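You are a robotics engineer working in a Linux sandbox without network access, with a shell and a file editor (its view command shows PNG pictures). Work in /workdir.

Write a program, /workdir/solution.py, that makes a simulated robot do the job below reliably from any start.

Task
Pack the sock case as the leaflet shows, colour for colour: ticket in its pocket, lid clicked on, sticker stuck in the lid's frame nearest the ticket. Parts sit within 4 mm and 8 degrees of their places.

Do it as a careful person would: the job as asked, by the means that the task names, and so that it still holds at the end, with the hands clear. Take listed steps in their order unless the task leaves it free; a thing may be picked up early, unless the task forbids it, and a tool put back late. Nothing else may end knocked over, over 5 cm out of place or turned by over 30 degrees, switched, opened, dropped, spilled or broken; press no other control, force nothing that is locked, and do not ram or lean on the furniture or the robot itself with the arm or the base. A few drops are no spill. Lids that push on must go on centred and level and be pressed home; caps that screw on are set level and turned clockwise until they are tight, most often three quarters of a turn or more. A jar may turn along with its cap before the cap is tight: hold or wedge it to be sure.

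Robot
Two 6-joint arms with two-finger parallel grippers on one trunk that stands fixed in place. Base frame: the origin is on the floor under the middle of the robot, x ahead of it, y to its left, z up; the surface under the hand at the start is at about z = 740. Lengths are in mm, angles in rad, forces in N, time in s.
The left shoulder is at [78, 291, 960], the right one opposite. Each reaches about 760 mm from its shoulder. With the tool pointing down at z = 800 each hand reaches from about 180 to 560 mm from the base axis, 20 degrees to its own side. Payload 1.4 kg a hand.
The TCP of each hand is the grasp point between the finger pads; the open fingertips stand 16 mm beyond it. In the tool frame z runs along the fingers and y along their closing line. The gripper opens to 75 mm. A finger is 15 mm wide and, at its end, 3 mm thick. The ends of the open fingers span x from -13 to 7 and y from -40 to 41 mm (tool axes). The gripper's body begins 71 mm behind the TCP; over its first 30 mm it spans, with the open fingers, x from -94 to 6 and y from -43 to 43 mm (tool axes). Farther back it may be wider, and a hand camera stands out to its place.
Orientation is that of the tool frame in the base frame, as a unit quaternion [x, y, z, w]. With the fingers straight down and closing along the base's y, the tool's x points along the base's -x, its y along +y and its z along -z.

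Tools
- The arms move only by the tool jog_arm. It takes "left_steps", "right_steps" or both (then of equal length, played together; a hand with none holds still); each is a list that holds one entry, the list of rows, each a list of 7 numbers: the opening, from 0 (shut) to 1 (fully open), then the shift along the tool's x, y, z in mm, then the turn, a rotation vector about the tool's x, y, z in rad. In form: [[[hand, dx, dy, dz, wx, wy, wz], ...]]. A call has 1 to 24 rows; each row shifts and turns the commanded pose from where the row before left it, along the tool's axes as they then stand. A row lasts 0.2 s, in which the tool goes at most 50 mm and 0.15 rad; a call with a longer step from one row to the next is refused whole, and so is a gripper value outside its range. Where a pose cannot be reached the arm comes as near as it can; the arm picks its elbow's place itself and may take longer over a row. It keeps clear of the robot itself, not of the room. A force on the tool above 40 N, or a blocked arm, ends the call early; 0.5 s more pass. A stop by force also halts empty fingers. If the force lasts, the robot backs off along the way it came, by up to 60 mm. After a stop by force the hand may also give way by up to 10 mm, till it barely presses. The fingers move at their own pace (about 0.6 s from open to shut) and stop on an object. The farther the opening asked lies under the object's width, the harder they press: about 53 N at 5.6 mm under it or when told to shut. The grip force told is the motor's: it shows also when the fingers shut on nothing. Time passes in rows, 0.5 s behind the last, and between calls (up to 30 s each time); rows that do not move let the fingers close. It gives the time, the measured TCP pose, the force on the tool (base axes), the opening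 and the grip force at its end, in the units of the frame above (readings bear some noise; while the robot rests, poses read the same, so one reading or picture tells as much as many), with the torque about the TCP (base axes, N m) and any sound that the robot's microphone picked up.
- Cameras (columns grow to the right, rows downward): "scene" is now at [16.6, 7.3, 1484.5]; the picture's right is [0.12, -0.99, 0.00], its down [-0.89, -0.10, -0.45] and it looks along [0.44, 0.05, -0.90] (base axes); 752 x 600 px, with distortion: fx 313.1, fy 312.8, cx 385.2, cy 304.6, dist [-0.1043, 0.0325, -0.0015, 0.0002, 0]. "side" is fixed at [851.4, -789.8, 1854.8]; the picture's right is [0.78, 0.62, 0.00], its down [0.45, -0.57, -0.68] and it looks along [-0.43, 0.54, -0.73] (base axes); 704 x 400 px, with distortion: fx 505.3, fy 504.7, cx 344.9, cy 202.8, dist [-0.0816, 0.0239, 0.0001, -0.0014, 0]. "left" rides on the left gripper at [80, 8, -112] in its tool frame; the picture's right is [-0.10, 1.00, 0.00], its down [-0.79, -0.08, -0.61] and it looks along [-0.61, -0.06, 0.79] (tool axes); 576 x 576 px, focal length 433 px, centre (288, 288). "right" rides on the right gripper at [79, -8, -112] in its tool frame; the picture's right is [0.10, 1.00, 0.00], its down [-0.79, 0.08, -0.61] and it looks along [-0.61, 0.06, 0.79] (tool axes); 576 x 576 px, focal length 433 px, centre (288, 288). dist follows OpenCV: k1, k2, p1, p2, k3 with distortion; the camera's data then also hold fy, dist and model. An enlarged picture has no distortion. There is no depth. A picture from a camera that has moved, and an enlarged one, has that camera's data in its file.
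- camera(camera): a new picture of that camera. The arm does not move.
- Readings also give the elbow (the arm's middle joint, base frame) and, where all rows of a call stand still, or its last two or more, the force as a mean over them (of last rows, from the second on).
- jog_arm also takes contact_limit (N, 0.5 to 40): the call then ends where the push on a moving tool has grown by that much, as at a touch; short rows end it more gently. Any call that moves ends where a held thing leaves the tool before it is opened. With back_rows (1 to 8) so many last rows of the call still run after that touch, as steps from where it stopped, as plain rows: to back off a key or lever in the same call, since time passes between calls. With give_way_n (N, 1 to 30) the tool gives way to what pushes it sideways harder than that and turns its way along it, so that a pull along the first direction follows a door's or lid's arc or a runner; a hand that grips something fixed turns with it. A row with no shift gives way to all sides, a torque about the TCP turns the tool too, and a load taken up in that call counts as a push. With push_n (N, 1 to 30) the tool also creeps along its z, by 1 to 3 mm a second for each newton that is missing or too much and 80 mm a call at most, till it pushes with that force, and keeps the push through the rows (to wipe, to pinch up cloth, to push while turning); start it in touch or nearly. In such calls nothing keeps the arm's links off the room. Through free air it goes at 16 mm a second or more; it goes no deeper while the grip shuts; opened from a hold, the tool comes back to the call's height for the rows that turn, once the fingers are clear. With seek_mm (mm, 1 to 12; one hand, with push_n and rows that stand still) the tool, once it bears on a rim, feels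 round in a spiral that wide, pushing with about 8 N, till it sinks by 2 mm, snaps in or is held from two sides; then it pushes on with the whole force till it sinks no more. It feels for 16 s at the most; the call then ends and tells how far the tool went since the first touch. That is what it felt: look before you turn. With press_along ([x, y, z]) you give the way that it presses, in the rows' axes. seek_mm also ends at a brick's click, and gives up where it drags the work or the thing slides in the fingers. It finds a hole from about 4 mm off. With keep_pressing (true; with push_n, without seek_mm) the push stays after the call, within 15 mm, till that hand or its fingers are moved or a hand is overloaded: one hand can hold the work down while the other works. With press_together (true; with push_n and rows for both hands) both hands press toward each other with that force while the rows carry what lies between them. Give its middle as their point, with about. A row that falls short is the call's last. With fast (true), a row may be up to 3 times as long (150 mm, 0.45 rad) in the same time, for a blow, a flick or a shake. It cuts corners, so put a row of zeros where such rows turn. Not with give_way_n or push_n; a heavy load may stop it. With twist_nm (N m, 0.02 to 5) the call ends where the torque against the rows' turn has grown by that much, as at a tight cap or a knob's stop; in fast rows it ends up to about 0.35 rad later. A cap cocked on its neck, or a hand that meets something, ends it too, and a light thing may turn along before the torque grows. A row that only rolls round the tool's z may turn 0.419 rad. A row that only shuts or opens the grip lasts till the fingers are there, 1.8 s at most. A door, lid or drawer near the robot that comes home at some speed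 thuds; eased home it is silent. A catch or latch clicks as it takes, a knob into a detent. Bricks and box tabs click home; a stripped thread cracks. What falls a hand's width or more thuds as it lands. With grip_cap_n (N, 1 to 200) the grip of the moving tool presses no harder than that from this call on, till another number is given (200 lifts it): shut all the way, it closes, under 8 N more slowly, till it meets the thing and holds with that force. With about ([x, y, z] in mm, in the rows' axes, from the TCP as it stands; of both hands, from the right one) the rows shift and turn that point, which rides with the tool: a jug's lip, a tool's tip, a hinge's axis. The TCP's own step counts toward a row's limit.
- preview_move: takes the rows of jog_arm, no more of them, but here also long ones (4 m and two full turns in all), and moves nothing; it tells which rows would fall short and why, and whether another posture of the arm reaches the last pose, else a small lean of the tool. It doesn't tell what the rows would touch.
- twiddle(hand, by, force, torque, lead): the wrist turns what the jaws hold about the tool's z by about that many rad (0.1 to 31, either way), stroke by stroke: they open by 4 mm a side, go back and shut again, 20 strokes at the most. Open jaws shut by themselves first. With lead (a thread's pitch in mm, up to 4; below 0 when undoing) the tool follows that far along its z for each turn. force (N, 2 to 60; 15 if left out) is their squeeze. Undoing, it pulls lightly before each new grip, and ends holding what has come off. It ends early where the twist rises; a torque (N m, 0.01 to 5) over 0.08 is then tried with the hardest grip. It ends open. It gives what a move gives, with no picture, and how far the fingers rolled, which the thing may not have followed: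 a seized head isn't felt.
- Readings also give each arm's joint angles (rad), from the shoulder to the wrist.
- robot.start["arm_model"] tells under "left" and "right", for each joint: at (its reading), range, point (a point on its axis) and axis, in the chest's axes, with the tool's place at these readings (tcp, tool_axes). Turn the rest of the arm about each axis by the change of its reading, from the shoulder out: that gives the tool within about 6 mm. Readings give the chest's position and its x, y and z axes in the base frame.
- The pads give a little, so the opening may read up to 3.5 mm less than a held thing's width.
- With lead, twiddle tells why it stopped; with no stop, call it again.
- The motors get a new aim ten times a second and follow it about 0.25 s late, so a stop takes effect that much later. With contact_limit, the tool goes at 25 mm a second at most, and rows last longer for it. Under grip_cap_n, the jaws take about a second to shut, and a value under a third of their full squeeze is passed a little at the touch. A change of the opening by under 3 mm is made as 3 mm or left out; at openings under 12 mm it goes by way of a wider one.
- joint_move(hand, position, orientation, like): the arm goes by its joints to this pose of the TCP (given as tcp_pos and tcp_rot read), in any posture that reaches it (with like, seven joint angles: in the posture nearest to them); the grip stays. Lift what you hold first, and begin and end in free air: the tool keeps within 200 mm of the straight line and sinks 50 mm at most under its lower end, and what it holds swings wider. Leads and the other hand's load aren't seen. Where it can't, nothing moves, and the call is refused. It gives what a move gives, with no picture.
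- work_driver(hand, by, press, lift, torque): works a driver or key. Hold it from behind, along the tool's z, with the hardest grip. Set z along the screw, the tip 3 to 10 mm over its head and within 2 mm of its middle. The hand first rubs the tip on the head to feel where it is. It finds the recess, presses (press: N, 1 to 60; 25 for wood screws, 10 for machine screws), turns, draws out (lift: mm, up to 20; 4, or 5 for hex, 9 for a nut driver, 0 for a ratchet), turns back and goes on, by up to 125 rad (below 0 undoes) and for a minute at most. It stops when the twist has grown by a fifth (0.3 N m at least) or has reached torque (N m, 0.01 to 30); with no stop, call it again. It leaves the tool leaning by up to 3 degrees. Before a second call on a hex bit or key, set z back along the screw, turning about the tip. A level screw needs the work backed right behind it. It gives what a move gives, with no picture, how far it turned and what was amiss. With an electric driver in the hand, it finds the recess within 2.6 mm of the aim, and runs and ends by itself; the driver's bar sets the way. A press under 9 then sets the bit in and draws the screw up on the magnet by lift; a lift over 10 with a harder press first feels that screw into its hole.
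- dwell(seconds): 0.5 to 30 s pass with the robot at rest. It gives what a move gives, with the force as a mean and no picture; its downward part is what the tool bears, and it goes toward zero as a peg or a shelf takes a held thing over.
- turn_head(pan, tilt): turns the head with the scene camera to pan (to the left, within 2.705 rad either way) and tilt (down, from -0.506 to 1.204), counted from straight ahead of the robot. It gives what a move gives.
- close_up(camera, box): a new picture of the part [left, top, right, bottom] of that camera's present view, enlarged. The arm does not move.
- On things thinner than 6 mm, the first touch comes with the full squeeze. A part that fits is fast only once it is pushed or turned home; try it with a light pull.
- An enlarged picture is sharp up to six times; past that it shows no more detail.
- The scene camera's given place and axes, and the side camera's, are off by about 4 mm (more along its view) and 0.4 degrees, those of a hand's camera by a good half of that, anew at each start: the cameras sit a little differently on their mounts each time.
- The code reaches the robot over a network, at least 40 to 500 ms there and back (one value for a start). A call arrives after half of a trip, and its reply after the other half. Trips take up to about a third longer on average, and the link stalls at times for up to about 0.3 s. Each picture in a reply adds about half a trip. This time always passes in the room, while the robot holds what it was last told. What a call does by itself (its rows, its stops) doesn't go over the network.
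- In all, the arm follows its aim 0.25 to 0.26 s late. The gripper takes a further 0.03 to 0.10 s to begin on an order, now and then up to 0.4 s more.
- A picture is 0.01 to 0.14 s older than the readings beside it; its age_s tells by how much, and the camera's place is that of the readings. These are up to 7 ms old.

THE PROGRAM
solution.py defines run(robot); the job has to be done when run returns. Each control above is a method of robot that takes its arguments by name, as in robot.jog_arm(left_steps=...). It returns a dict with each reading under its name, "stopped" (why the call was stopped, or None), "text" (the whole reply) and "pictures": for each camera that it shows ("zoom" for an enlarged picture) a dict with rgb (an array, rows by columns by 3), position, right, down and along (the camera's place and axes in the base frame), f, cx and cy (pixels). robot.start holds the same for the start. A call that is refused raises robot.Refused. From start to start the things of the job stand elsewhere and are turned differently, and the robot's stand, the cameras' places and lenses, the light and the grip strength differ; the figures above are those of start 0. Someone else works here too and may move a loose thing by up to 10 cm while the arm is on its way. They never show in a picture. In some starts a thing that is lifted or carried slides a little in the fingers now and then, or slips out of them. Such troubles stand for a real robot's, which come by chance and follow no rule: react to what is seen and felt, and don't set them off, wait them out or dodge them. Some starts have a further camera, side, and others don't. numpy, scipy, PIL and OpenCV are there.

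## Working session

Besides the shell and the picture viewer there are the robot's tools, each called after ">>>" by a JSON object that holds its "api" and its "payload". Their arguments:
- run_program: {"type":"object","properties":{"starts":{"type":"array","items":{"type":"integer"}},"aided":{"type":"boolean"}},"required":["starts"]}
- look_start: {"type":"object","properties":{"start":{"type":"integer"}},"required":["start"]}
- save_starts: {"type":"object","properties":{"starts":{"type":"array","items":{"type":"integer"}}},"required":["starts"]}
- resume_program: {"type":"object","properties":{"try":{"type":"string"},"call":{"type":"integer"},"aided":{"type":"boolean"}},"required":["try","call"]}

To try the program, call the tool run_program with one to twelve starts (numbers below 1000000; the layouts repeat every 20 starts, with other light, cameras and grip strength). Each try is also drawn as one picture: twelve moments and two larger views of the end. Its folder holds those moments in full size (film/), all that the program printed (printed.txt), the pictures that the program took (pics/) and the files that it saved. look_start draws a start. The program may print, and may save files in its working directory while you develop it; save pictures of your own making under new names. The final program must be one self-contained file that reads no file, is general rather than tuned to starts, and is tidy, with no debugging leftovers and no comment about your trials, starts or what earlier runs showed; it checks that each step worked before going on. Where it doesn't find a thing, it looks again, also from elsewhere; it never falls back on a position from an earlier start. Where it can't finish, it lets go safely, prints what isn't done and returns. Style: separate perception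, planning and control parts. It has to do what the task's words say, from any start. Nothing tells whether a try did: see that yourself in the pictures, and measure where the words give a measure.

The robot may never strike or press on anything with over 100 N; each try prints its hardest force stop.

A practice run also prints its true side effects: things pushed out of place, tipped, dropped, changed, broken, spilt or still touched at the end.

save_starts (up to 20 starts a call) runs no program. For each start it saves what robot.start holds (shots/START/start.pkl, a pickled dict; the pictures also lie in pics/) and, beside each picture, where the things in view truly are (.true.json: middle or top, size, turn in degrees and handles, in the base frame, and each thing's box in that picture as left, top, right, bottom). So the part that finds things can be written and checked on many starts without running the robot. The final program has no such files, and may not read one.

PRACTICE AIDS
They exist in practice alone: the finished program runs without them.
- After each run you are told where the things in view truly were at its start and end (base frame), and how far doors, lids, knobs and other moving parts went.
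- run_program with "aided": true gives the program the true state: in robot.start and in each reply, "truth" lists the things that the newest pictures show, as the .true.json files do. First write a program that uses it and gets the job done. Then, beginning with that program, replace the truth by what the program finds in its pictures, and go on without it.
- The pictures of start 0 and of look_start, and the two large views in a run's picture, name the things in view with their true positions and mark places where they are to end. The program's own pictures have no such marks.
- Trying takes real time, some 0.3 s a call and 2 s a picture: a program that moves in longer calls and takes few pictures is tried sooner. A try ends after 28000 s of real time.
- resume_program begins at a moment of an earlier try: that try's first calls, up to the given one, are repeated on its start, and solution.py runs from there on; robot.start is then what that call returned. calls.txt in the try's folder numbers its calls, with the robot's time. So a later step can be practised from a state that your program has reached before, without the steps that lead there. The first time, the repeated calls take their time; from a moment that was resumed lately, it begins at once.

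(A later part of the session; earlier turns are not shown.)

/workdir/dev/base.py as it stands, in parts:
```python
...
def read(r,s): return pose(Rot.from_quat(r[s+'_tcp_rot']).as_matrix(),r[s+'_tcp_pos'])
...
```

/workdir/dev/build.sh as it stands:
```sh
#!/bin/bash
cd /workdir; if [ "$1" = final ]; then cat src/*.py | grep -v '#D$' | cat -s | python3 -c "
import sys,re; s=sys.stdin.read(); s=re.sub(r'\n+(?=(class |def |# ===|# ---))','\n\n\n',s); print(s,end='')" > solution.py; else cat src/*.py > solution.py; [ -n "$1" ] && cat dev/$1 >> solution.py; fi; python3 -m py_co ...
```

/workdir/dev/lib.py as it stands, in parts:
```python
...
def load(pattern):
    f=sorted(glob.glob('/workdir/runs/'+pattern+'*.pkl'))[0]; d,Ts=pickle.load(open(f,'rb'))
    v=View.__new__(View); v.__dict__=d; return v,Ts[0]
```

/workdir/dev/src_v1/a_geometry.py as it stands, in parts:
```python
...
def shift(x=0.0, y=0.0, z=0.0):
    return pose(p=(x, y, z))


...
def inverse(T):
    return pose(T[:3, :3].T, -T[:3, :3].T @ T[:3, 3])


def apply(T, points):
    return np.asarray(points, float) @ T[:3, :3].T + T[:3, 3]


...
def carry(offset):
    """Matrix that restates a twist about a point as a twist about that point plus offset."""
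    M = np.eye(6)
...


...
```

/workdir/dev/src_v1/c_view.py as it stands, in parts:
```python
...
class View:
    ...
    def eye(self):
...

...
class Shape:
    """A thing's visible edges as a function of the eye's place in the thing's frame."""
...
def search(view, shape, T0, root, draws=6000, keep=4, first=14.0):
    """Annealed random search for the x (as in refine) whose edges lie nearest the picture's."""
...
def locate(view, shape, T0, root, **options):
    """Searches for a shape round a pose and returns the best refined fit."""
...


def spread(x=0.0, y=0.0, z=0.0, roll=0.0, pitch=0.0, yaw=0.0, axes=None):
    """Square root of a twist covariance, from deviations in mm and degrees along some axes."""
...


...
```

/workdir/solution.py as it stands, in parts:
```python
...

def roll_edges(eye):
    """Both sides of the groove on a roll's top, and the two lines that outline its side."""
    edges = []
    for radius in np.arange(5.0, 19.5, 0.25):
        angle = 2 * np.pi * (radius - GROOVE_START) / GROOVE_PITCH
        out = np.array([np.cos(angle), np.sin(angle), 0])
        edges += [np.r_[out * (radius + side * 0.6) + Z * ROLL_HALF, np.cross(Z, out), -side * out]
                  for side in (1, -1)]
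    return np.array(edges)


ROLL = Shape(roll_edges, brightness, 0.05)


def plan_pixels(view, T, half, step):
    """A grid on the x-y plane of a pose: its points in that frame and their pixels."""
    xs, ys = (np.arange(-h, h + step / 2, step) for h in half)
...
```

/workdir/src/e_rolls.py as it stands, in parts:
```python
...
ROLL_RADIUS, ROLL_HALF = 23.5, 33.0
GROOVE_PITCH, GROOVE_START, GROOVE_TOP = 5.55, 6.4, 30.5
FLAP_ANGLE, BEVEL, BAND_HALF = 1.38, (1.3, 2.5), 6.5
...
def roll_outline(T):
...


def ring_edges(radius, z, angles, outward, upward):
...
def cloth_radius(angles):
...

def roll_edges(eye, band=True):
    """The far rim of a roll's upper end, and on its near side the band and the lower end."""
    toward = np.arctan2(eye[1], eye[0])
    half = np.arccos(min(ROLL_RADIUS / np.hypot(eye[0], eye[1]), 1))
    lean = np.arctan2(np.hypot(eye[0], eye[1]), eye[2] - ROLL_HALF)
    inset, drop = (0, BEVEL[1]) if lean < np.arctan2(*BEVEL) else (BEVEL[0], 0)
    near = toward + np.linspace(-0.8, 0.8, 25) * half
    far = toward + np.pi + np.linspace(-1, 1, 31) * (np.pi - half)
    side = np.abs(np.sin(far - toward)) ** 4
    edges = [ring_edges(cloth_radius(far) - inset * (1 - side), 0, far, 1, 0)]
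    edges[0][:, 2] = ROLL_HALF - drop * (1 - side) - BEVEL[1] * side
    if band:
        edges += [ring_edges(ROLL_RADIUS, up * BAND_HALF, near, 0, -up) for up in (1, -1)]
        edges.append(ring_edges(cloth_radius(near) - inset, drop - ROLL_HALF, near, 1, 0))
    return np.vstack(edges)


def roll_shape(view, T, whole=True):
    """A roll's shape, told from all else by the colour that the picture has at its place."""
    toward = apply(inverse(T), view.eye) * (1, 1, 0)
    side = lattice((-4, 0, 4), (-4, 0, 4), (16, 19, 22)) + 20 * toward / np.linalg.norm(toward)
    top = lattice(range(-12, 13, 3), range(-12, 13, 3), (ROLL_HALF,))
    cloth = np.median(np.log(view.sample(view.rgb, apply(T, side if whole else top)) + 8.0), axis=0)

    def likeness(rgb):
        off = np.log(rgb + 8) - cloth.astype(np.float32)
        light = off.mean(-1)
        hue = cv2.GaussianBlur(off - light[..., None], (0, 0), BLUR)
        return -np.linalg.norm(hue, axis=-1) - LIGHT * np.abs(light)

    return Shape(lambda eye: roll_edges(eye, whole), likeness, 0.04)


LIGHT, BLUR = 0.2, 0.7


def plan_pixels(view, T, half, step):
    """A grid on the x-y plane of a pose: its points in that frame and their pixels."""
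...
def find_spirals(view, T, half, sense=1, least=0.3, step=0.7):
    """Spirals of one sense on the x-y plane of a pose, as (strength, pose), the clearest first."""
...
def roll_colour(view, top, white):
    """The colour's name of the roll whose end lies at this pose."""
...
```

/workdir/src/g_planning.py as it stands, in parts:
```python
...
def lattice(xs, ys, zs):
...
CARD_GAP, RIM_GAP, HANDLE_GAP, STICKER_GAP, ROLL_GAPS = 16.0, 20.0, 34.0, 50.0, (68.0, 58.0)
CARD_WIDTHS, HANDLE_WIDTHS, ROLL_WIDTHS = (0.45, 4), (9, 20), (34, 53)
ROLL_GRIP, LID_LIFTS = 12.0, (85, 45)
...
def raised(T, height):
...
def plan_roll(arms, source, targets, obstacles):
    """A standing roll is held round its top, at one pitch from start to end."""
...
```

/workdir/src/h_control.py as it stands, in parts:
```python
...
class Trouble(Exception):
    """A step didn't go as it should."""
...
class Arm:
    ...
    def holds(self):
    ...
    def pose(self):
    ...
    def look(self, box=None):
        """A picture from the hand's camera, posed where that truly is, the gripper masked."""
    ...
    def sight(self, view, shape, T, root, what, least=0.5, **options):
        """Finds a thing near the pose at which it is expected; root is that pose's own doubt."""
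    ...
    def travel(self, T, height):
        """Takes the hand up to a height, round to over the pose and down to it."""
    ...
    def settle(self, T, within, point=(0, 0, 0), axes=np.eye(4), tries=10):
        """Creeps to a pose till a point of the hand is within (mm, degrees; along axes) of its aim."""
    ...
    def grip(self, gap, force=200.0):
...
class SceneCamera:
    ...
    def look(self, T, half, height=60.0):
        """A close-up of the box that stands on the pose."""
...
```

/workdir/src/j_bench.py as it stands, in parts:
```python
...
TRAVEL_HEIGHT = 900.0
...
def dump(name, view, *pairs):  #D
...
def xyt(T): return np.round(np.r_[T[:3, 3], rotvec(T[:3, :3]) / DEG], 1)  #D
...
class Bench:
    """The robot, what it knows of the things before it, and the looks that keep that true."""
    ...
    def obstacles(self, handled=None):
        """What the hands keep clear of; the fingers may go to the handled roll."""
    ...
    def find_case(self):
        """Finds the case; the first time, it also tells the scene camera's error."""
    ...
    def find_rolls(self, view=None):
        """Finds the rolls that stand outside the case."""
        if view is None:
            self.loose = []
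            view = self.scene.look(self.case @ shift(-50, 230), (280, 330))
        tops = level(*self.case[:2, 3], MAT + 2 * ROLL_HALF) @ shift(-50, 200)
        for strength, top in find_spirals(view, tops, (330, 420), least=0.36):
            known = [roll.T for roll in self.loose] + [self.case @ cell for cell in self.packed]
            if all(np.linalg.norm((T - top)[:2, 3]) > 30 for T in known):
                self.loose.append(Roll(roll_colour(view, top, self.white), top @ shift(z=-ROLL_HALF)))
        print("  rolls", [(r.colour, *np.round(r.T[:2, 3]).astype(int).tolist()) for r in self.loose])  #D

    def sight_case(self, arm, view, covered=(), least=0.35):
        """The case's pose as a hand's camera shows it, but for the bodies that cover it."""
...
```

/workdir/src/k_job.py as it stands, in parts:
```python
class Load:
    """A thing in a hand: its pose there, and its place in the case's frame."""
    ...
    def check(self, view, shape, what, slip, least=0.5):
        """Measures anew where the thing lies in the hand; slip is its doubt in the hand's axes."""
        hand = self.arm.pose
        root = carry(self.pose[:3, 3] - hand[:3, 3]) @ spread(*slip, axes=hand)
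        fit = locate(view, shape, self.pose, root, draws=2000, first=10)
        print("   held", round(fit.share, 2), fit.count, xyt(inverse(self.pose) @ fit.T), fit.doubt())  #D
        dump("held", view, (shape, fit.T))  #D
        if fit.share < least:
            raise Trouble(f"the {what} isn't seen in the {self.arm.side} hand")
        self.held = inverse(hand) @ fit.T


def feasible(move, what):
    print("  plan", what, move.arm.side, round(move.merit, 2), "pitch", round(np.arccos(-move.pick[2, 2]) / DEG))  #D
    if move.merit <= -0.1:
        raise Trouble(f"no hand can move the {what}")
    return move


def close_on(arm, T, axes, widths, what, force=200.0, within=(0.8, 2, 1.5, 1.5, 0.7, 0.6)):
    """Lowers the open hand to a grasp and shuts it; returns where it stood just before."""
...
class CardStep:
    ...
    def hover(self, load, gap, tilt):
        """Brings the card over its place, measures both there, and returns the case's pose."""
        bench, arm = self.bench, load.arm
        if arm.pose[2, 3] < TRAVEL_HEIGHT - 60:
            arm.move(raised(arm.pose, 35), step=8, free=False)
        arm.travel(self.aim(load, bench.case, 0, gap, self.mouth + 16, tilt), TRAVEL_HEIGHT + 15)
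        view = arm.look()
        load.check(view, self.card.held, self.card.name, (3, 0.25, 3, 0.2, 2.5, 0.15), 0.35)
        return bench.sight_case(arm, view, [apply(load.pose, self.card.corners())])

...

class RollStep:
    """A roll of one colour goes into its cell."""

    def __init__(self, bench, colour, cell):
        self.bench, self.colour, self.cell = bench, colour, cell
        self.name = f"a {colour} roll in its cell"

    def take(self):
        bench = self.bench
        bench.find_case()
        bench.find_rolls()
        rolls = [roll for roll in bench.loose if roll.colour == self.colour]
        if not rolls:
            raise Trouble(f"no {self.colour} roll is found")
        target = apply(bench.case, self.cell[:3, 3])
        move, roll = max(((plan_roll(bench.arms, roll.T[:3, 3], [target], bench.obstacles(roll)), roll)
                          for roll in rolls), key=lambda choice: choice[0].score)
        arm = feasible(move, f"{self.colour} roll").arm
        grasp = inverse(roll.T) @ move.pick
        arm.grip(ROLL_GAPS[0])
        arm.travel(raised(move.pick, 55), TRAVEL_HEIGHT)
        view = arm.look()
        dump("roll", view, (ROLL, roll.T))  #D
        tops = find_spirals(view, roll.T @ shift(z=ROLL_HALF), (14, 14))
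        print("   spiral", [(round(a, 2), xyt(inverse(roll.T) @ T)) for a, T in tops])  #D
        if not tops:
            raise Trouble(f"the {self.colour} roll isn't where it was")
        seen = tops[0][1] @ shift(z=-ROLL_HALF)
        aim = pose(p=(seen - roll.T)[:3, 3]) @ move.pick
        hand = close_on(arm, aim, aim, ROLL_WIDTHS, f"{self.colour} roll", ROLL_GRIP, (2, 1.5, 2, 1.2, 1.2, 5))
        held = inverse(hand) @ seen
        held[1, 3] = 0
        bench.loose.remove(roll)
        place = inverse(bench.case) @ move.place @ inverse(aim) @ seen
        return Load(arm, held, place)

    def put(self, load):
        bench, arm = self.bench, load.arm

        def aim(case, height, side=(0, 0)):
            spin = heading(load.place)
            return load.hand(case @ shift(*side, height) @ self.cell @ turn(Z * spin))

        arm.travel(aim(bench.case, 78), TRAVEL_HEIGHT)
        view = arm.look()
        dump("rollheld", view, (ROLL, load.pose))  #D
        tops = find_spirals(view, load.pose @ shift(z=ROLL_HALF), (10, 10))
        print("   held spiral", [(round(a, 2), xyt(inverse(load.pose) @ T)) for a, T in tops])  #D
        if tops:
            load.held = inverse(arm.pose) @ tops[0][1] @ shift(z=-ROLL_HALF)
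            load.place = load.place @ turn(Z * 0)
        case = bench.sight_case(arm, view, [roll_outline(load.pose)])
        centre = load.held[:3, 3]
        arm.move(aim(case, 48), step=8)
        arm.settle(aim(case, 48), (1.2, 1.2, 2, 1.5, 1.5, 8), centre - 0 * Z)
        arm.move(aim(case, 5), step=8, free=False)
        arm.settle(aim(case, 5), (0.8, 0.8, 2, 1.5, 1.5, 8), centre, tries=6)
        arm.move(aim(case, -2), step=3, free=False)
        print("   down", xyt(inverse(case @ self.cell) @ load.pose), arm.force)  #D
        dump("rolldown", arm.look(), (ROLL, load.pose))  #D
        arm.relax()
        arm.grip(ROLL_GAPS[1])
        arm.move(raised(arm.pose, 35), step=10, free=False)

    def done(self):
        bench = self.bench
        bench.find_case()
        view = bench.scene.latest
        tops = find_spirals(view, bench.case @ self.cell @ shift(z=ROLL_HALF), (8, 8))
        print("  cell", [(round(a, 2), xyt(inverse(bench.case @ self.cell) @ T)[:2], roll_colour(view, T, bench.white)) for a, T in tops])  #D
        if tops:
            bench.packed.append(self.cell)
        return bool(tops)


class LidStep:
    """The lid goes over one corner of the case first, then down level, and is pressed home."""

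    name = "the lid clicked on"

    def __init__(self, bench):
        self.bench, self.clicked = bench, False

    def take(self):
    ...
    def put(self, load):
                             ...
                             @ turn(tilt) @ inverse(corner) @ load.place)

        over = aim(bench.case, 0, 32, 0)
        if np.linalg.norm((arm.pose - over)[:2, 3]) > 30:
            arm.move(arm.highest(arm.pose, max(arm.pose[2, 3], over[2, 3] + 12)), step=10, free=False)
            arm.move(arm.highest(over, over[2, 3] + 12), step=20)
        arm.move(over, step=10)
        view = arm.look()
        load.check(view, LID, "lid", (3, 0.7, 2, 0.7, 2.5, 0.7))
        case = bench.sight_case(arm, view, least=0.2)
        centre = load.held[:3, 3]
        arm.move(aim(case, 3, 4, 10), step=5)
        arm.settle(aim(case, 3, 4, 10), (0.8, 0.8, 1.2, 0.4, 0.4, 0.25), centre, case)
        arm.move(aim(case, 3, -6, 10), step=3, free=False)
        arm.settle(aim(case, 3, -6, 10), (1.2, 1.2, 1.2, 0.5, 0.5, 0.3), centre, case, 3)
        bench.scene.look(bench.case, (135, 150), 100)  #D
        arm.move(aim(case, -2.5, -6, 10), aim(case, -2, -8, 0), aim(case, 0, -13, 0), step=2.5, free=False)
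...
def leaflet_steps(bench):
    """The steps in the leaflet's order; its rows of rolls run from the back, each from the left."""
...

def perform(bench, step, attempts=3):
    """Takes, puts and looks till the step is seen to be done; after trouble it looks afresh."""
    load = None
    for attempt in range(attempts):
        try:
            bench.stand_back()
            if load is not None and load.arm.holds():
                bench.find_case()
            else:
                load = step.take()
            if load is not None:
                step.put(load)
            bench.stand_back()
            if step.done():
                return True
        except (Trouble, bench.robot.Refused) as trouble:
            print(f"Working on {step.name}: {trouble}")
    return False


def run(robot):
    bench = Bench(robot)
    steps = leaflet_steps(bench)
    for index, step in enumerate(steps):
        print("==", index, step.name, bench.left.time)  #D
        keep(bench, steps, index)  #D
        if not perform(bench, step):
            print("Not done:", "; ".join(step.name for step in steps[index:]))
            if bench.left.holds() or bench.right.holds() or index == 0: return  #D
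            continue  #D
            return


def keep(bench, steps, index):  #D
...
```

View /workdir/view/a.png

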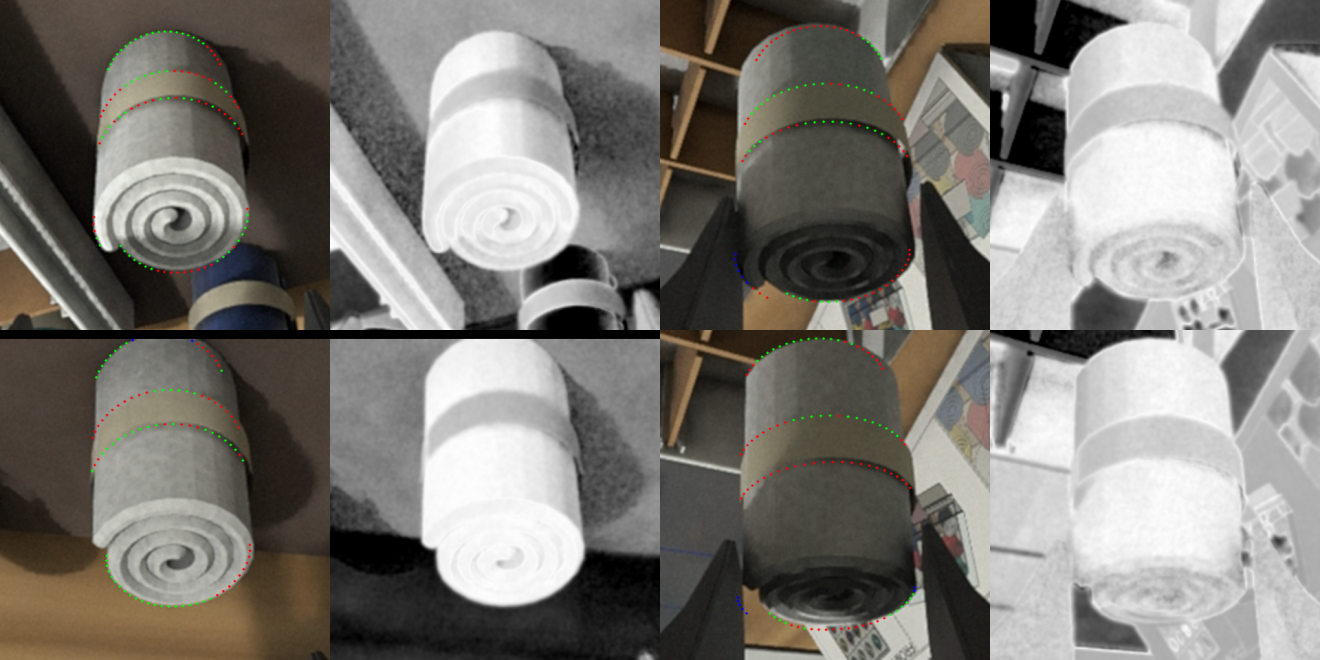

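```bash
cd /workdir && cat > dev/sub.py <<'E'
def sub(f,a,b,n=1):
    f='/workdir/src/'+[x for x in __import__('os').listdir('/workdir/src') if x.startswith(f)][0]
    s=open(f).read(); assert s.count(a)>=1,(f,a); open(f,'w').write(s.replace(a,b) if n==0 else s.replace(a,b,n))
def between(f,a,b,new):
    f='/workdir/src/'+[x for x in __import__('os').listdir('/workdir/src') if x.startswith(f)][0]
    s=open(f).read(); i=s.index(a); j=len(s) if b is None else s.index(b,i); open(f,'w').write(s[:i]+new+s[j:])
E
cat > dev/resume.py <<'E'


class Proxy:
    def __init__(s, robot, start): s._r, s.start = robot, start
    def __getattr__(s, k): return getattr(s._r, k)
def run(robot):
    import pickle, json
    folder, first, only = json.load(open("/workdir/dev/resume.json"))
    bench = Bench(Proxy(robot, pickle.load(open(folder + "/start.pkl", "rb"))))
    arms, state, bench.scene.correction, slots, _ = pickle.load(open(folder + "/state%02d.pkl" % first, "rb"))
    pickle.dump(bench.robot.start, open("start.pkl", "wb"))
    for arm, (a, c, t) in zip(bench.arms, arms):
        arm.__dict__.update(a); arm.calibration.__dict__.update(c); arm.trail.__dict__.update(t)
    bench.__dict__.update(state); bench.racked = [c for c in bench.racked if c.slot in slots]
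    steps = leaflet_steps(bench)
    for index, step in enumerate(steps):
        if index < first or (only and index not in only): continue
        print("==", index, step.name, max(a.time for a in bench.arms))
        keep(bench, steps, index)
        if not perform(bench, step):
            print("NOT DONE", step.name)
            if bench.left.holds() or bench.right.holds(): return
E
cat > dev/prep.py <<'E'
import sys,glob,json,pickle,os,re,shutil
d=glob.glob('/workdir/runs/'+sys.argv[1]+('' if '_' in sys.argv[1] else '*'))[0]; i=int(sys.argv[2]); only=[int(x) for x in sys.argv[3:]]
json.dump([d,i,only],open('/workdir/dev/resume.json','w'))
if not os.path.exists(d+'/start.pkl'): shutil.copy('/workdir/shots/%s/start.pkl'%d.split('start')[-1],d)
os.system('/workdir/dev/build.sh resume.py')
t=pickle.load(open(d+'/state%02d.pkl'%i,'rb'))[-1]
L=open(d+'/calls.txt').read().split('\n'); k=[j for j,l in enumerate(L) if re.search(r'\b%s'%re.escape('%.1f'%t),l)]
print(d,t); [print(l[:100]) for j in k[-1:] for l in L[j-1:j+3]]
E
cat > dev/log.sh <<'E'
#!/bin/bash
# log.sh RUN [first step [last step]]
f=$(ls -d /workdir/runs/$1* | head -1); [ -d /workdir/runs/$1 ] && f=/workdir/runs/$1
awk -v a=${2:-0} -v b=${3:-99} '/^== /{n=$2} n>=a && n<=b' $f/printed.txt | grep -v "^        " | sed 's/  */ /g; s/np.float64//g; s/array//g; s/\[ /[/g; s/ \]/]/g' | cut -c1-170
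E
chmod +x dev/log.sh; cd dev; python3 - <<'E'
from sub import *
sub('e_','''        hue = cv2.GaussianBlur(off - light[..., None], (0, 0), BLUR)
        return -np.linalg.norm(hue, axis=-1) - LIGHT * np.abs(light)
''','''        hue = cv2.GaussianBlur(off - light[..., None], (0, 0), 0.7)
        return -np.linalg.norm(hue, axis=-1) - 0.2 * np.abs(light)
''')
sub('e_','''LIGHT, BLUR = 0.2, 0.7


''','')
between('e_','def roll_edges','def roll_shape','''def roll_edges(eye):
    """The far rim of a roll's top, and on its near side the band's edges and the lower rim."""
    toward, away = np.arctan2(eye[1], eye[0]), np.hypot(eye[0], eye[1])
    half = np.arccos(min(ROLL_RADIUS / away, 1))
    steep = np.arctan2(away, eye[2] - ROLL_HALF) < np.arctan2(*BEVEL)
    inset, drop = (0, BEVEL[1]) if steep else (BEVEL[0], 0)
    near = toward + np.linspace(-0.8, 0.8, 25) * half
    far = toward + np.pi + np.linspace(-1, 1, 31) * (np.pi - half)
    side = np.abs(np.sin(far - toward)) ** 4
    top = ring_edges(cloth_radius(far) - inset * (1 - side), 0, far, 1, 0)
    top[:, 2] = ROLL_HALF - drop * (1 - side) - BEVEL[1] * side
    return np.vstack([top, ring_edges(cloth_radius(near) - inset, drop - ROLL_HALF, near, 1, 0)]
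                     + [ring_edges(ROLL_RADIUS, up * BAND_HALF, near, 0, -up) for up in (1, -1)])


''')
sub('e_','def roll_shape(view, T, whole=True):','def roll_shape(view, T):')
sub('e_','''    top = lattice(range(-12, 13, 3), range(-12, 13, 3), (ROLL_HALF,))
''','')
sub('e_','side if whole else top','side')
sub('e_','Shape(lambda eye: roll_edges(eye, whole), likeness, 0.04)','Shape(roll_edges, likeness, 0.04)')
sub('j_','MAT + 2 * ROLL_HALF) @ shift(-50, 200)','MAT + ROLL_HALF + GROOVE_TOP) @ shift(-50, 200)')
sub('j_','top @ shift(z=-ROLL_HALF)))','top @ shift(z=-GROOVE_TOP)))')
between('k_','        root = carry(self.pose','\n\ndef feasible','''        root = carry(self.pose[:3, 3] - hand[:3, 3]) @ spread(*slip, axes=hand)
        fit, slid = (locate(view, shape, self.pose, scale * root, draws=2500, first=10) for scale in (1, 3))
        print("   held", round(fit.share, 2), fit.count, xyt(inverse(self.pose) @ fit.T), "|", slid.count, xyt(inverse(self.pose) @ slid.T))  #D
        if slid.count > 1.15 * fit.count + 3:
            fit = slid
        dump("held", view, (shape, fit.T))  #D
        if fit.share < least:
            raise Trouble(f"the {what} isn't seen in the {self.arm.side} hand")
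        self.held = inverse(hand) @ fit.T
''')
sub('k_','(3, 0.25, 3, 0.2, 2.5, 0.15), 0.35)','(1.3, 0.15, 1.3, 0.1, 1.2, 0.1), 0.35)')
sub('k_','(3, 0.7, 2, 0.7, 2.5, 0.7))','(2, 0.5, 1.5, 0.6, 1.5, 0.6))')
between('k_','class RollStep:','class LidStep:','''class RollStep:
    """A roll of one colour goes into the middle of its cell."""

    def __init__(self, bench, colour, cell):
        self.bench, self.colour, self.cell = bench, colour, cell
        self.name = f"a {colour} roll in its cell"
        self.released = self.off = None

    def take(self):
        bench = self.bench
        if self.off is not None:
            return self.centre()
        bench.find_case()
        bench.find_rolls()
        rolls = [roll for roll in bench.loose if roll.colour == self.colour]
        if not rolls:
            raise Trouble(f"no {self.colour} roll is found")
        target = apply(bench.case, self.cell[:3, 3])
        move, roll = max(((plan_roll(bench.arms, roll.T[:3, 3], [target], bench.obstacles(roll)), roll)
                          for roll in rolls), key=lambda choice: choice[0].score)
        what = f"{self.colour} roll"
        arm, grasp = feasible(move, what).arm, inverse(roll.T) @ move.pick
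        arm.grip(ROLL_GAPS[0])
        arm.travel(raised(move.pick, 50), TRAVEL_HEIGHT)
        view = arm.look()
        seen = arm.sight(view, roll_shape(view, roll.T), roll.T, spread(2, 2, 1, yaw=4), what, 0.3)
        aim = pose(p=(seen - roll.T)[:3, 3]) @ move.pick
        hand = close_on(arm, aim, aim, ROLL_WIDTHS, what, ROLL_GRIP, (2, 1.5, 2, 1.2, 1.2, 5))
        held = inverse(hand) @ pose(roll.T[:3, :3], seen[:3, 3])
        held[1, 3] = 0
        bench.loose.remove(roll)
        return Load(arm, held, inverse(bench.case) @ move.place @ inverse(grasp))

    def put(self, load):
        bench, arm = self.bench, load.arm
        arm.travel(load.hand(raised(bench.case @ load.place, 76)), TRAVEL_HEIGHT)
        view = arm.look()
        load.check(view, roll_shape(view, load.pose), f"{self.colour} roll", (2.5, 0.5, 2.5, 0.5, 1, 2), 0.25)
        case = bench.sight_case(arm, view, [roll_outline(load.pose)])
        seat = load.hand(case @ load.place)
        arm.move(raised(seat, 49), step=8)
        arm.settle(raised(seat, 49), (1.2, 1.2, 2, 1.5, 1.5, 8), load.held[:3, 3])
        arm.move(raised(seat, 10), step=8, free=False)
        print("   down", xyt(inverse(case @ self.cell) @ load.pose)[:3], arm.force)  #D
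        if (arm.pose - seat)[2, 3] > 25:
            raise Trouble(f"the {self.colour} roll doesn't go into its cell")
        self.set_down(load, seat)

    def set_down(self, load, seat):
        arm = load.arm
        arm.settle(raised(seat, 6), (0.8, 0.8, 2, 1.5, 1.5, 8), load.held[:3, 3], tries=6)
        arm.move(raised(seat, 1), step=3, free=False)
        self.released = load, inverse(self.bench.case) @ arm.pose
        arm.grip(ROLL_GAPS[1])
        arm.move(raised(arm.pose, 35), step=10, free=False)

    def centre(self):
        """Takes the roll again as it was let go, and shifts it by what it lies off."""
        (load, hand), case = self.released, self.bench.case
        arm, off, self.off = load.arm, self.off, None
        arm.travel(raised(case @ hand, 35), TRAVEL_HEIGHT)
        close_on(arm, case @ hand, case @ hand, ROLL_WIDTHS, f"{self.colour} roll", ROLL_GRIP, (1, 1, 2, 1.2, 1.2, 3))
        seat = pose(p=-case[:3, :3] @ off) @ arm.pose
        arm.move(raised(arm.pose, 6), raised(seat, 6), step=3, free=False)
        self.set_down(load, seat)

    def done(self):
        bench = self.bench
        bench.find_case()
        view, top = bench.scene.latest, bench.case @ self.cell @ shift(z=GROOVE_TOP)
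        tops = find_spirals(view, top, (8, 8))
        print("  cell", [(round(a, 2), xyt(inverse(top) @ T)[:2], roll_colour(view, T, bench.white)) for a, T in tops])  #D
        if not tops:
            return False
        off = (inverse(top) @ tops[0][1])[:3, 3]
        if np.linalg.norm(off) > 2.6:
            self.off = off
            return False
        bench.packed.append(self.cell)
        return True


''')
sub('k_','def perform(bench, step, attempts=3):','def perform(bench, step, attempts=4):')
sub('k_','''    steps = leaflet_steps(bench)
    for index, step in enumerate(steps):
        print("==", index, step.name, bench.left.time)  #D''','''    steps = leaflet_steps(bench)
    import pickle; pickle.dump(robot.start, open("start.pkl", "wb"))  #D
    for index, step in enumerate(steps):
        print("==", index, step.name, max(a.time for a in bench.arms))  #D''')
E
python3 prep.py 019 6; head -3 ../runs/019*/calls.txt
```

```text
/workdir/runs/019_start0 472.0
208 470.7 s jog_arm
209 472.0 s jog_arm
210 472.4 s close_up
211 473.5 s close_up
1 4.6 s jog_arm
2 10.1 s jog_arm
3 10.5 s close_up
```

>>> {"api": "resume_program", "payload": {"try": "019_start0", "call": 211}}

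```text
start 0: the program ran to its end; ended at 1845 s after 596 calls; force stops 0; side effects: case ticket is still touched; picture: runs/020_start0/film.png
truly, at the start (base frame, mm): long divider middle [346.0, -310.0, 774.0], turned -90.0 degrees; long divider middle [321.0, -310.0, 774.0], turned -90.0 degrees; short divider middle [296.0, -310.0, 774.0], turned -90.0 degrees; short divider middle [271.0, -310.0, 774.0], turned -90.0 degrees; short divider middle [246.0, -310.0, 774.0], turned -90.0 degrees; pink ticket middle [221.0, -310.0, 786.0], turned -90.0 degrees; teal rolled face cloth middle [297.0, 288.0, 782.0], turned -4.0 degrees; white rolled face cloth middle [447.0, 164.0, 782.0], turned -164.0 degrees; white rolled face cloth middle [499.0, 368.0, 782.0], turned 179.0 degrees; teal rolled face cloth middle [321.0, 367.0, 782.0], turned -179.0 degrees; red sock roll middle [415.0, 246.0, 782.0], turned 98.0 degrees; yellow sock roll middle [540.0, 285.0, 782.0], turned 10.0 degrees; red sock roll middle [415.0, 410.0, 782.0], turned -168.0 degrees; yellow sock roll middle [415.0, 328.0, 782.0], turned -121.0 degrees; black sock roll middle [258.0, 81.0, 782.0], turned 27.0 degrees; black sock roll middle [302.0, 176.0, 782.0], turned -7.0 degrees
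truly, at the end (base frame, mm): long divider middle [486.0, -9.0, 774.0], turned 90.0 degrees; long divider middle [428.0, -9.0, 774.0], turned 90.0 degrees; short divider middle [457.0, 48.0, 774.0], turned 0.0 degrees; short divider middle [457.0, -10.0, 774.0], turned -1.0 degrees; short divider middle [457.0, -68.0, 774.0], turned -1.0 degrees; pink ticket middle [353.0, -17.0, 810.0], turned -90.0 degrees; teal rolled face cloth middle [514.0, -95.0, 786.0], turned -4.0 degrees; white rolled face cloth middle [515.0, 18.0, 786.0], turned 152.0 degrees; white rolled face cloth middle [514.0, -38.0, 786.0], turned 105.0 degrees; teal rolled face cloth middle [513.0, 77.0, 786.0], turned 137.0 degrees; red sock roll middle [458.0, -37.0, 786.0], turned 69.0 degrees; yellow sock roll middle [455.0, 22.0, 786.0], turned -34.0 degrees; red sock roll middle [454.0, 78.0, 786.0], turned 147.0 degrees; yellow sock roll middle [456.0, -94.0, 786.0], turned 179.0 degrees; black sock roll middle [399.0, 78.0, 786.0], turned 44.0 degrees; black sock roll middle [398.0, 21.0, 786.0], turned -111.0 degrees
. ]
   height [ 0.2  2.2 21.6  9.  -0.3  0.1] [-4.9 -4.2 -0.4]
   height [-0.2 -2.5  8.3 -0.  -0.4  0.1] [-0.5  0.8  7.5]
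Working on the ticket in its place: the ticket doesn't go into its pocket
  find case [456.8  -5.9 749.    0.    0.    0.1] 0.84
   held 0.95 60 [ 0.1 -2.2 -0.6 -1.1 -0.   0. ] | 62 [ 0.3 -3.1  1.4 -2.2 -0.2 -0. ]
   sight case 0.88 52 [-1.6  2.4  0.7  0.2  0.2 -0.2]
     settle 4 [-0.3  1.3  0.1  0.1 -0.   0. ]
   height [ 0.   4.9 20.4  9.2  0.   0.1] [-0.4 -0.9  2.1]
   height [ 3.2 -1.9  8.5  0.4 -0.5 -0.5] [ 1.1 -0.2  9.2]
     settle 5 [ 0.2 -0.3  0.6 -0.1 -0.1 -0.1]
   height [ 4.   5.1 24.3  9.4 -0.8 -0.1] [-2.7 -2.7  1.3]
   height [ 2.4 -2.2  8.6  0.2 -0.5 -0.2] [ 0.7 -0.3  8.5]
     settle 1 [-0.1 -0.6 -0.8 -0.1  0.2 -0. ]
   height [ 0.5  2.5 21.1  9.  -0.2  0. ] [-5.2 -4.4 -0.5]
   height [ 1.  -1.8  8.5  0.3 -0.6 -0.1] [-0.9 -2.8  6.9]
Working on the ticket in its place: the ticket doesn't go into its pocket
  find case [456.8  -5.9 749.    0.    0.    0.1] 0.84
   held 0.95 60 [ 0.  -0.1  0.  -0.1 -0.  -0. ] | 62 [ 0.2 -1.1  2.1 -1.2 -0.2 -0. ]
   sight case 0.83 55 [-2.1  2.8  0.9  0.2  0.2 -0.1]
     settle 3 [-0.4  0.4 -0.8  0.2  0.1  0.2]
   height [ 1.5  5.  20.7  9.3 -0.2 -0.1] [0.3 1.  3.5]
   height [ 3.1 -1.7  8.2  0.  -0.5 -0.1] [-0.7 -0.2  8.4]
     settle 4 [-0.4 -1.3 -0.6 -0.2 -0.1 -0. ]
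   height [ 2.   0.8 21.3  8.7 -0.4 -0.1] [-4.  -3.8 -0.2]
   height [ 0.9 -6.5  7.9 -0.6 -0.1 -0.4] [-1.3 -0.9  7.2]
     settle 5 [ 0.3  1.2  0.5 -0.   0.1 -0. ]
   height [ 0.5  5.3 21.3  9.2 -0.1 -0.1] [-3.8 -4.8 -1.4]
   height [ 3.1  0.1  8.3  0.4 -1.1 -0. ] [-1.  -1.2  5.9]
Working on the ticket in its place: the ticket doesn't go into its pocket
  find case [456.9  -5.9 749.    0.    0.    0.1] 0.84
   held 0.95 60 [ 0.  -0.   0.1 -0.  -0.  -0. ] | 62 [ 0.1 -1.   2.3 -1.2 -0.2 -0. ]
   sight case 0.85 56 [-1.6  2.2  0.9  0.2  0.2 -0.2]
     settle 5 [ 0.3  0.3 -0.2  0.2 -0.   0.1]
   height [ 1.5  5.2 23.1  9.4 -0.1 -0.1] [0.4 1.5 2.4]
   height [ 2.5 -2.2  8.6 -0.  -0.4 -0.3] [ 2.5  0.3 10.3]
     settle 0 [-0.3  0.2  0.7  0.1 -0.3  0.3]
   height [ 1.1  5.2 21.6  9.3 -0.2  0.1] [-4.2 -3.4 -0.3]
   height [ 1.6 -2.4  8.5  0.4 -0.5 -0. ] [-0.3 -0.8  7.7]
     settle 0 [-0.1  0.8 -1.   0.2  0.1  0.2]
   height [-1.   1.3 18.6  8.8  0.   0.3] [-3.7 -3.3  0.9]
   height [ 1.8 -2.   8.5  0.3 -0.4  0.1] [2.2 1.  9.5]
Working on the ticket in its place: the ticket doesn't go into its pocket
NOT DONE the ticket in its place
```

```bash
cd /workdir; dev/log.sh 020 6 17 | grep -v "find case\|settle [0-5] " | sed 's/ a \(.*\) roll in its cell/ \1/' | cut -c1-120; dev/log.sh 020 18 18 | head -24; ls runs/020_start0/pics | tail -32 | grep png | tr '\n' ' '
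```

```text
== 6 teal 472.0
 rolls [('teal', 296, 290), ('blue', 543, 164), ('yellow', 413, 330), ('white', 446, 167), ('blue', 240, 406), ('teal', 
 plan teal roll left 1.0 pitch 15
 sight teal roll 0.77 82 [5.6 2.2 -4.1 0.2 -0.8 0.1]
 gap 45.8 [1.9 0.7 0.6 -0. -0.1 -0.4]
 held 0.85 88 [-0.5 -0.3 1.2 -0.2 -0.8 -1.] | 89 [-0.5 -0.3 1.1 -0.4 -1.2 -1.7]
 sight case 0.77 62 [0.7 0.3 -0.4 0.2 -0.1 0.1]
 down [1.2 1. 12.4] [0.7 0.1 2.2]
 cell [((0.71), ([2.8, 2.1]), 'teal')]
 gap 45.8 [2.7 -0.5 1.3 0. 1.1 -0.2]
 cell [((0.7), ([-2.1, -0.7]), 'teal')]
== 7 white 562.3
 rolls [('teal', 296, 290), ('blue', 543, 165), ('yellow', 413, 330), ('blue', 240, 406), ('white', 446, 167), ('white',
 plan white roll left 1.0 pitch 20
 sight white roll 0.45 48 [3.1 -2.2 -1.8 -0.1 -0.1 0.]
 gap 45.8 [-1. 0.2 -1. 0.3 -0.7 0.6]
 held 0.61 60 [-1.2 0.7 -1.8 -0.8 -1.2 -0.3] | 57 [-1.3 0.8 -2. -1. -1.3 -0.7]
 sight case 0.8 36 [-0.3 -1.2 0.8 -0.2 0. -0.]
 down [1.1 -0.7 15.4] [1.5 0. 1.9]
 settle 6 [-1.4 1.6 -1. 0. -0.4 0.2]
 cell [((0.76), ([-0.7, -1.4]), 'white')]
== 8 white 617.0
 rolls [('teal', 296, 290), ('blue', 543, 164), ('blue', 240, 406), ('yellow', 413, 330), ('white', 497, 371), ('yellow'
 plan white roll left 1.0 pitch 30
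 sight white roll 0.49 48 [4.2 -0.6 -4.2 0. -0.8 0.2]
 gap 45.8 [-0.2 0.7 0.6 -0.2 -0.3 0.3]
 held 0.54 56 [0.5 0.5 1. 0.5 -0.7 0.4] | 57 [0.6 0.7 1. 1.1 -0.8 1.]
 sight case 0.95 41 [-0.2 0.3 -0.1 0. 0.1 0.1]
 down [0.9 0.1 12.2] [0.1 -0.1 2.3]
 cell [((0.73), ([-1.4, 2.8]), 'white')]
 gap 45.8 [2.8 -1.2 2.3 0.1 -0.2 0.3]
 cell [((0.75), ([-1.4, 0.7]), 'white')]
== 9 teal 715.1
 rolls [('teal', 296, 290), ('blue', 543, 164), ('blue', 240, 406), ('yellow', 413, 330), ('yellow', 538, 288), ('red', 
 plan teal roll left 0.98 pitch 35
 sight teal roll 0.77 69 [-2.7 -5.4 -6.1 -0.2 0.4 0.]
 gap 45.8 [0. -1.1 0.7 0.2 -0.1 0.7]
 held 0.8 78 [0. -0.2 2.3 -0.6 -0.1 0.4] | 78 [0. -0.1 2.4 -0.6 -0.1 0.4]
 sight case 0.88 37 [1.4 -0.2 0.8 -0. -0.1 0.4]
 down [2.4 -0.6 13.5] [0.1 -0.8 1.8]
 cell [((0.78), ([0.7, 3.5]), 'teal')]
 gap 45.8 [3.7 -0.5 4.6 0.6 0.4 0.6]
 cell [((0.77), ([0. , 2.1]), 'teal')]
== 10 red 810.7
 rolls [('blue', 543, 165), ('blue', 240, 406), ('yellow', 413, 330), ('red', 415, 249), ('red', 414, 413), ('black', 25
 plan red roll left 0.96 pitch 5
 sight red roll 0.68 72 [5.6 1.8 -4.4 0.3 -0.6 -0.1]
 gap 46.4 [1.7 0.1 1.4 -0.1 0.5 0.4]
 held 0.69 70 [0.6 -0.3 0.2 -0.1 -0.1 0.2] | 73 [1. 0.2 0.6 1.7 -0.5 2.6]
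 sight case 0.94 100 [0.8 1.4 -0.5 0.3 0.1 0.1]
 down [0.5 -1. 9.5] [1. -0.1 1.8]
 cell [((0.72), ([4.2, 2.1]), 'red')]
 gap 46.1 [-2.2 0.2 1.5 0.1 0.1 -0.3]
 cell [((0.74), ([-2.1, -0.]), 'red')]
== 11 yellow 899.1
 rolls [('blue', 543, 165), ('blue', 240, 406), ('yellow', 413, 330), ('red', 415, 249), ('black', 259, 83), ('yellow', 
 plan yellow roll left 0.79 pitch 15
 sight yellow roll 0.72 76 [-3. 1.7 -4.6 0.1 0.6 0.]
 gap 45.8 [-0.6 -0.5 -1.4 0.4 -0.4 -0.1]
 held 0.8 79 [-0.2 0.6 -0.6 0.5 0.6 -0.7] | 72 [-1. 0.2 -0.1 -1.4 1.4 3.1]
 sight case 0.95 92 [0.4 -0.1 -0.6 0.3 -0. 0.1]
 down [1.7 -0.4 9.4] [-0.2 -0.2 2.3]
 settle 6 [0.7 -0.2 2. -0.4 -0.7 0.]
 cell [((0.72), ([5.6, -2.8]), 'yellow')]
 gap 45.4 [1.4 1.6 -0. -0.1 -0. -0.4]
 cell [((0.7), ([-1.4, 2.1]), 'yellow')]
== 12 red 985.0
 rolls [('blue', 543, 165), ('yellow', 413, 330), ('blue', 240, 406), ('red', 415, 249), ('black', 259, 83), ('black', 3
 plan red roll left 0.79 pitch 15
 sight red roll 0.71 75 [0.3 4.4 -5. 0.4 -0.2 0.]
 gap 46.4 [0.6 0.8 -0.2 0.1 0.1 -0.2]
 held 0.81 79 [0.1 -0.8 1.2 -0.3 -0.3 -0.7] | 78 [0.2 -1. 1.1 -0.8 -0.9 -2.]
 sight case 0.94 59 [1.8 -0.6 0.7 -0.1 -0.2 0.2]
 down [-0.3 -0.4 11.5] [0.7 0. 1.6]
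 cell [((0.74), ([2.1, 1.4]), 'red')]
== 13 yellow 1030.6
 rolls [('blue', 543, 165), ('blue', 240, 406), ('yellow', 413, 330), ('black', 259, 83), ('black', 303, 178)]
 plan yellow roll left 0.83 pitch 40
 sight yellow roll 0.74 60 [2.5 -1.1 -6.6 -0.3 -0.3 0.2]
 gap 46.1 [-0.4 -0.5 0.8 0.2 -0.4 0.2]
 held 0.79 79 [0.2 -0.4 1.4 0.5 0.3 0.1] | 82 [-3.7 6. -4. -3.5 -1.7 -0.6]
 sight case 0.89 25 [-0.8 0.1 -0.2 0. 0.2 0.2]
 down [0. -0.6 10.9] [0.1 0.2 2.2]
 cell [((0.75), ([-0.7, 2.1]), 'yellow')]
== 14 black 1076.9
 rolls [('blue', 543, 165), ('blue', 240, 406), ('black', 259, 83), ('black', 303, 178)]
 plan black roll left 1.0 pitch 5
 sight black roll 0.69 73 [-1.5 2.4 -2.9 0.3 0.2 0.]
 gap 46.1 [0.1 0.6 1. 0.2 0. -0.8]
 held 0.66 63 [0.3 0.1 0.6 0.2 0. 0.1] | 67 [1.4 -3.8 -8.2 1.2 3. 3.6]
 sight case 0.87 128 [-0.6 1.3 -1.6 0.4 0.3 0.1]
 down [-0.1 -0.6 9.] [1.6 1.1 2.]
 cell [((0.69), ([2.8, 1.4]), 'black')]
 settle 6 [-0. -0.5 0.6 -0. -0. -0.1]
 gap 45.8 [0.1 0.2 -0.5 0. 0. 0.2]
 cell [((0.69), ([1.4, -0.]), 'black')]
== 15 black 1164.3
 rolls [('blue', 543, 165), ('blue', 240, 406), ('black', 303, 178)]
 plan black roll left 1.0 pitch 5
 sight black roll 0.68 72 [-4.8 -0.2 -2.8 -0. 0.4 0.]
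 gap 46.4 [0.5 0.9 1.1 -0.2 0.1 -0.]
 held 0.78 75 [-0.3 0.2 1.6 -0.2 -0.1 0.4] | 78 [-0.3 0.2 1.7 -0.9 -0.1 1.3]
 sight case 0.94 33 [-0.6 -1.6 -0.2 -0.1 0.1 0.2]
 down [1.8 -1.7 11.9] [1.7 0.5 1.1]
 cell [((0.71), ([4.2, -2.8]), 'black')]
 gap 46.1 [0.6 -0.7 4.1 -0.1 0.1 -0.2]
 cell [((0.69), ([-2.8, 2.8]), 'black')]
 gap 46.1 [-0.1 0. 0.2 -0.1 0.1 0.]
 cell [((0.69), ([0.7, 0.7]), 'black')]
== 16 blue 1300.9
 rolls [('blue', 240, 406), ('blue', 543, 164)]
 plan blue roll left 0.79 pitch 15
 sight blue roll 0.84 89 [3.4 -6.6 -4.2 -1. -0.6 0.1]
 gap 46.4 [0.6 -0.4 0.3 -0.1 -0. -0.3]
 held 0.88 85 [-0.1 -1.2 1.2 -0.9 -0.3 0.2] | 87 [-0.1 -1.3 1.2 -0.8 -0.5 0.7]
 sight case 0.94 46 [0.8 0.2 -0.4 0.1 0.3 0.2]
 down [-1.5 1.6 9.8] [0. -0.7 1.]
 cell [((0.75), ([2.1, 2.8]), 'blue')]
 gap 46.4 [-0.7 0.9 0.5 -0.1 0.1 0.2]
 settle 6 [-0.6 0.8 0.6 0.7 0.6 0.1]
 cell [((0.77), ([0.7, 1.4]), 'blue')]
== 17 blue 1395.2
 rolls [('blue', 543, 164)]
 plan blue roll left 0.79 pitch 15
 sight blue roll 0.72 76 [-2.2 1.3 -5.2 -0. 0.4 0.]
 gap 46.4 [-2.6 -0.5 -0.5 0.2 -0.5 0.3]
 held 0.7 71 [2.3 0.1 -3.8 -1.3 1.5 1.9] | 85 [-0.8 -0.3 1.2 -1.9 0.3 3.6]
 sight case 0.86 19 [3. -0.7 1.2 -0.1 0. 0.2]
 down [-0.8 0.5 11.5] [0.3 -1.1 2.2]
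 cell [((0.76), ([2.1, 2.8]), 'blue')]
 gap 46.4 [0.9 0.6 1. -0.1 -0.3 0.2]
 cell [((0.78), ([0.7, 0.7]), 'blue')]
== 18 the ticket in its place 1494.8
 find case [456.8 -6. 749. 0. 0. 0.1] 0.84
 find rack [287.7 -305.7 749. 0. 0. 0.4] 0.82
 plan ticket right 1.0 pitch 5
 sight rack 0.82 92 [-10.4 11.9 -10.9 0.1 0.5 0.3]
 racked 0.9 45 [0.8 -2.8 -0.1 0.1 0.3 -0.5]
 settle 0 [0.1 0.4 0.4 0.1 -0.2 0.1]
 settle 0 [0.7 0.3 -0.5 -0. 0.1 0.1]
 gap 0.6 [0.1 -0.3 -0.5 0.3 -0.1 0.1]
 held 0.59 37 [-0.3 -4. -0.2 -1.7 0.1 0.] | 50 [-0.5 -2.1 2.1 1. -0.1 -0.2]
 sight case 0.9 37 [-1.9 2.7 1.2 0.2 0.2 -0.2]
 settle 3 [0.1 0.3 0.5 -0. 0.2 0.2]
 height [-2.8 3.2 19.3 9.3 0.4 -0.] [0.2 -0.6 2.2]
 height [-2.1 -3.4 9. 0.2 -0. -0.1] [1.6 0.4 10.]
 settle 7 [0.3 0.8 -1. -0. 0. 0.]
 height [0.2 5.3 20.5 9.2 -0. -0.] [-3.8 -4.9 0.7]
 height [1.2 -1.3 9. 0.2 -0.5 -0.] [1.1 0.4 9.7]
 settle 7 [-0.2 -0.2 0.7 -0.1 0.1 0.]
 height [0.2 2.2 21.6 9. -0.3 0.1] [-4.9 -4.2 -0.4]
 height [-0.2 -2.5 8.3 -0. -0.4 0.1] [-0.5 0.8 7.5]
Working on the ticket in its place: the ticket doesn't go into its pocket
 find case [456.8 -5.9 749. 0. 0. 0.1] 0.84
 held 0.95 60 [0.1 -2.2 -0.6 -1.1 -0. 0.] | 62 [0.3 -3.1 1.4 -2.2 -0.2 -0.]
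 sight case 0.88 52 [-1.6 2.4 0.7 0.2 0.2 -0.2]
774_right.png 781_zoom.png 784_right.png 790_right.png 801_right.png 807_right.png 814_zoom.png 817_right.png 822_right.png 832_right.png 842_right.png 849_zoom.png 852_right.png 859_right.png 865_right.png 870_right.png 
```

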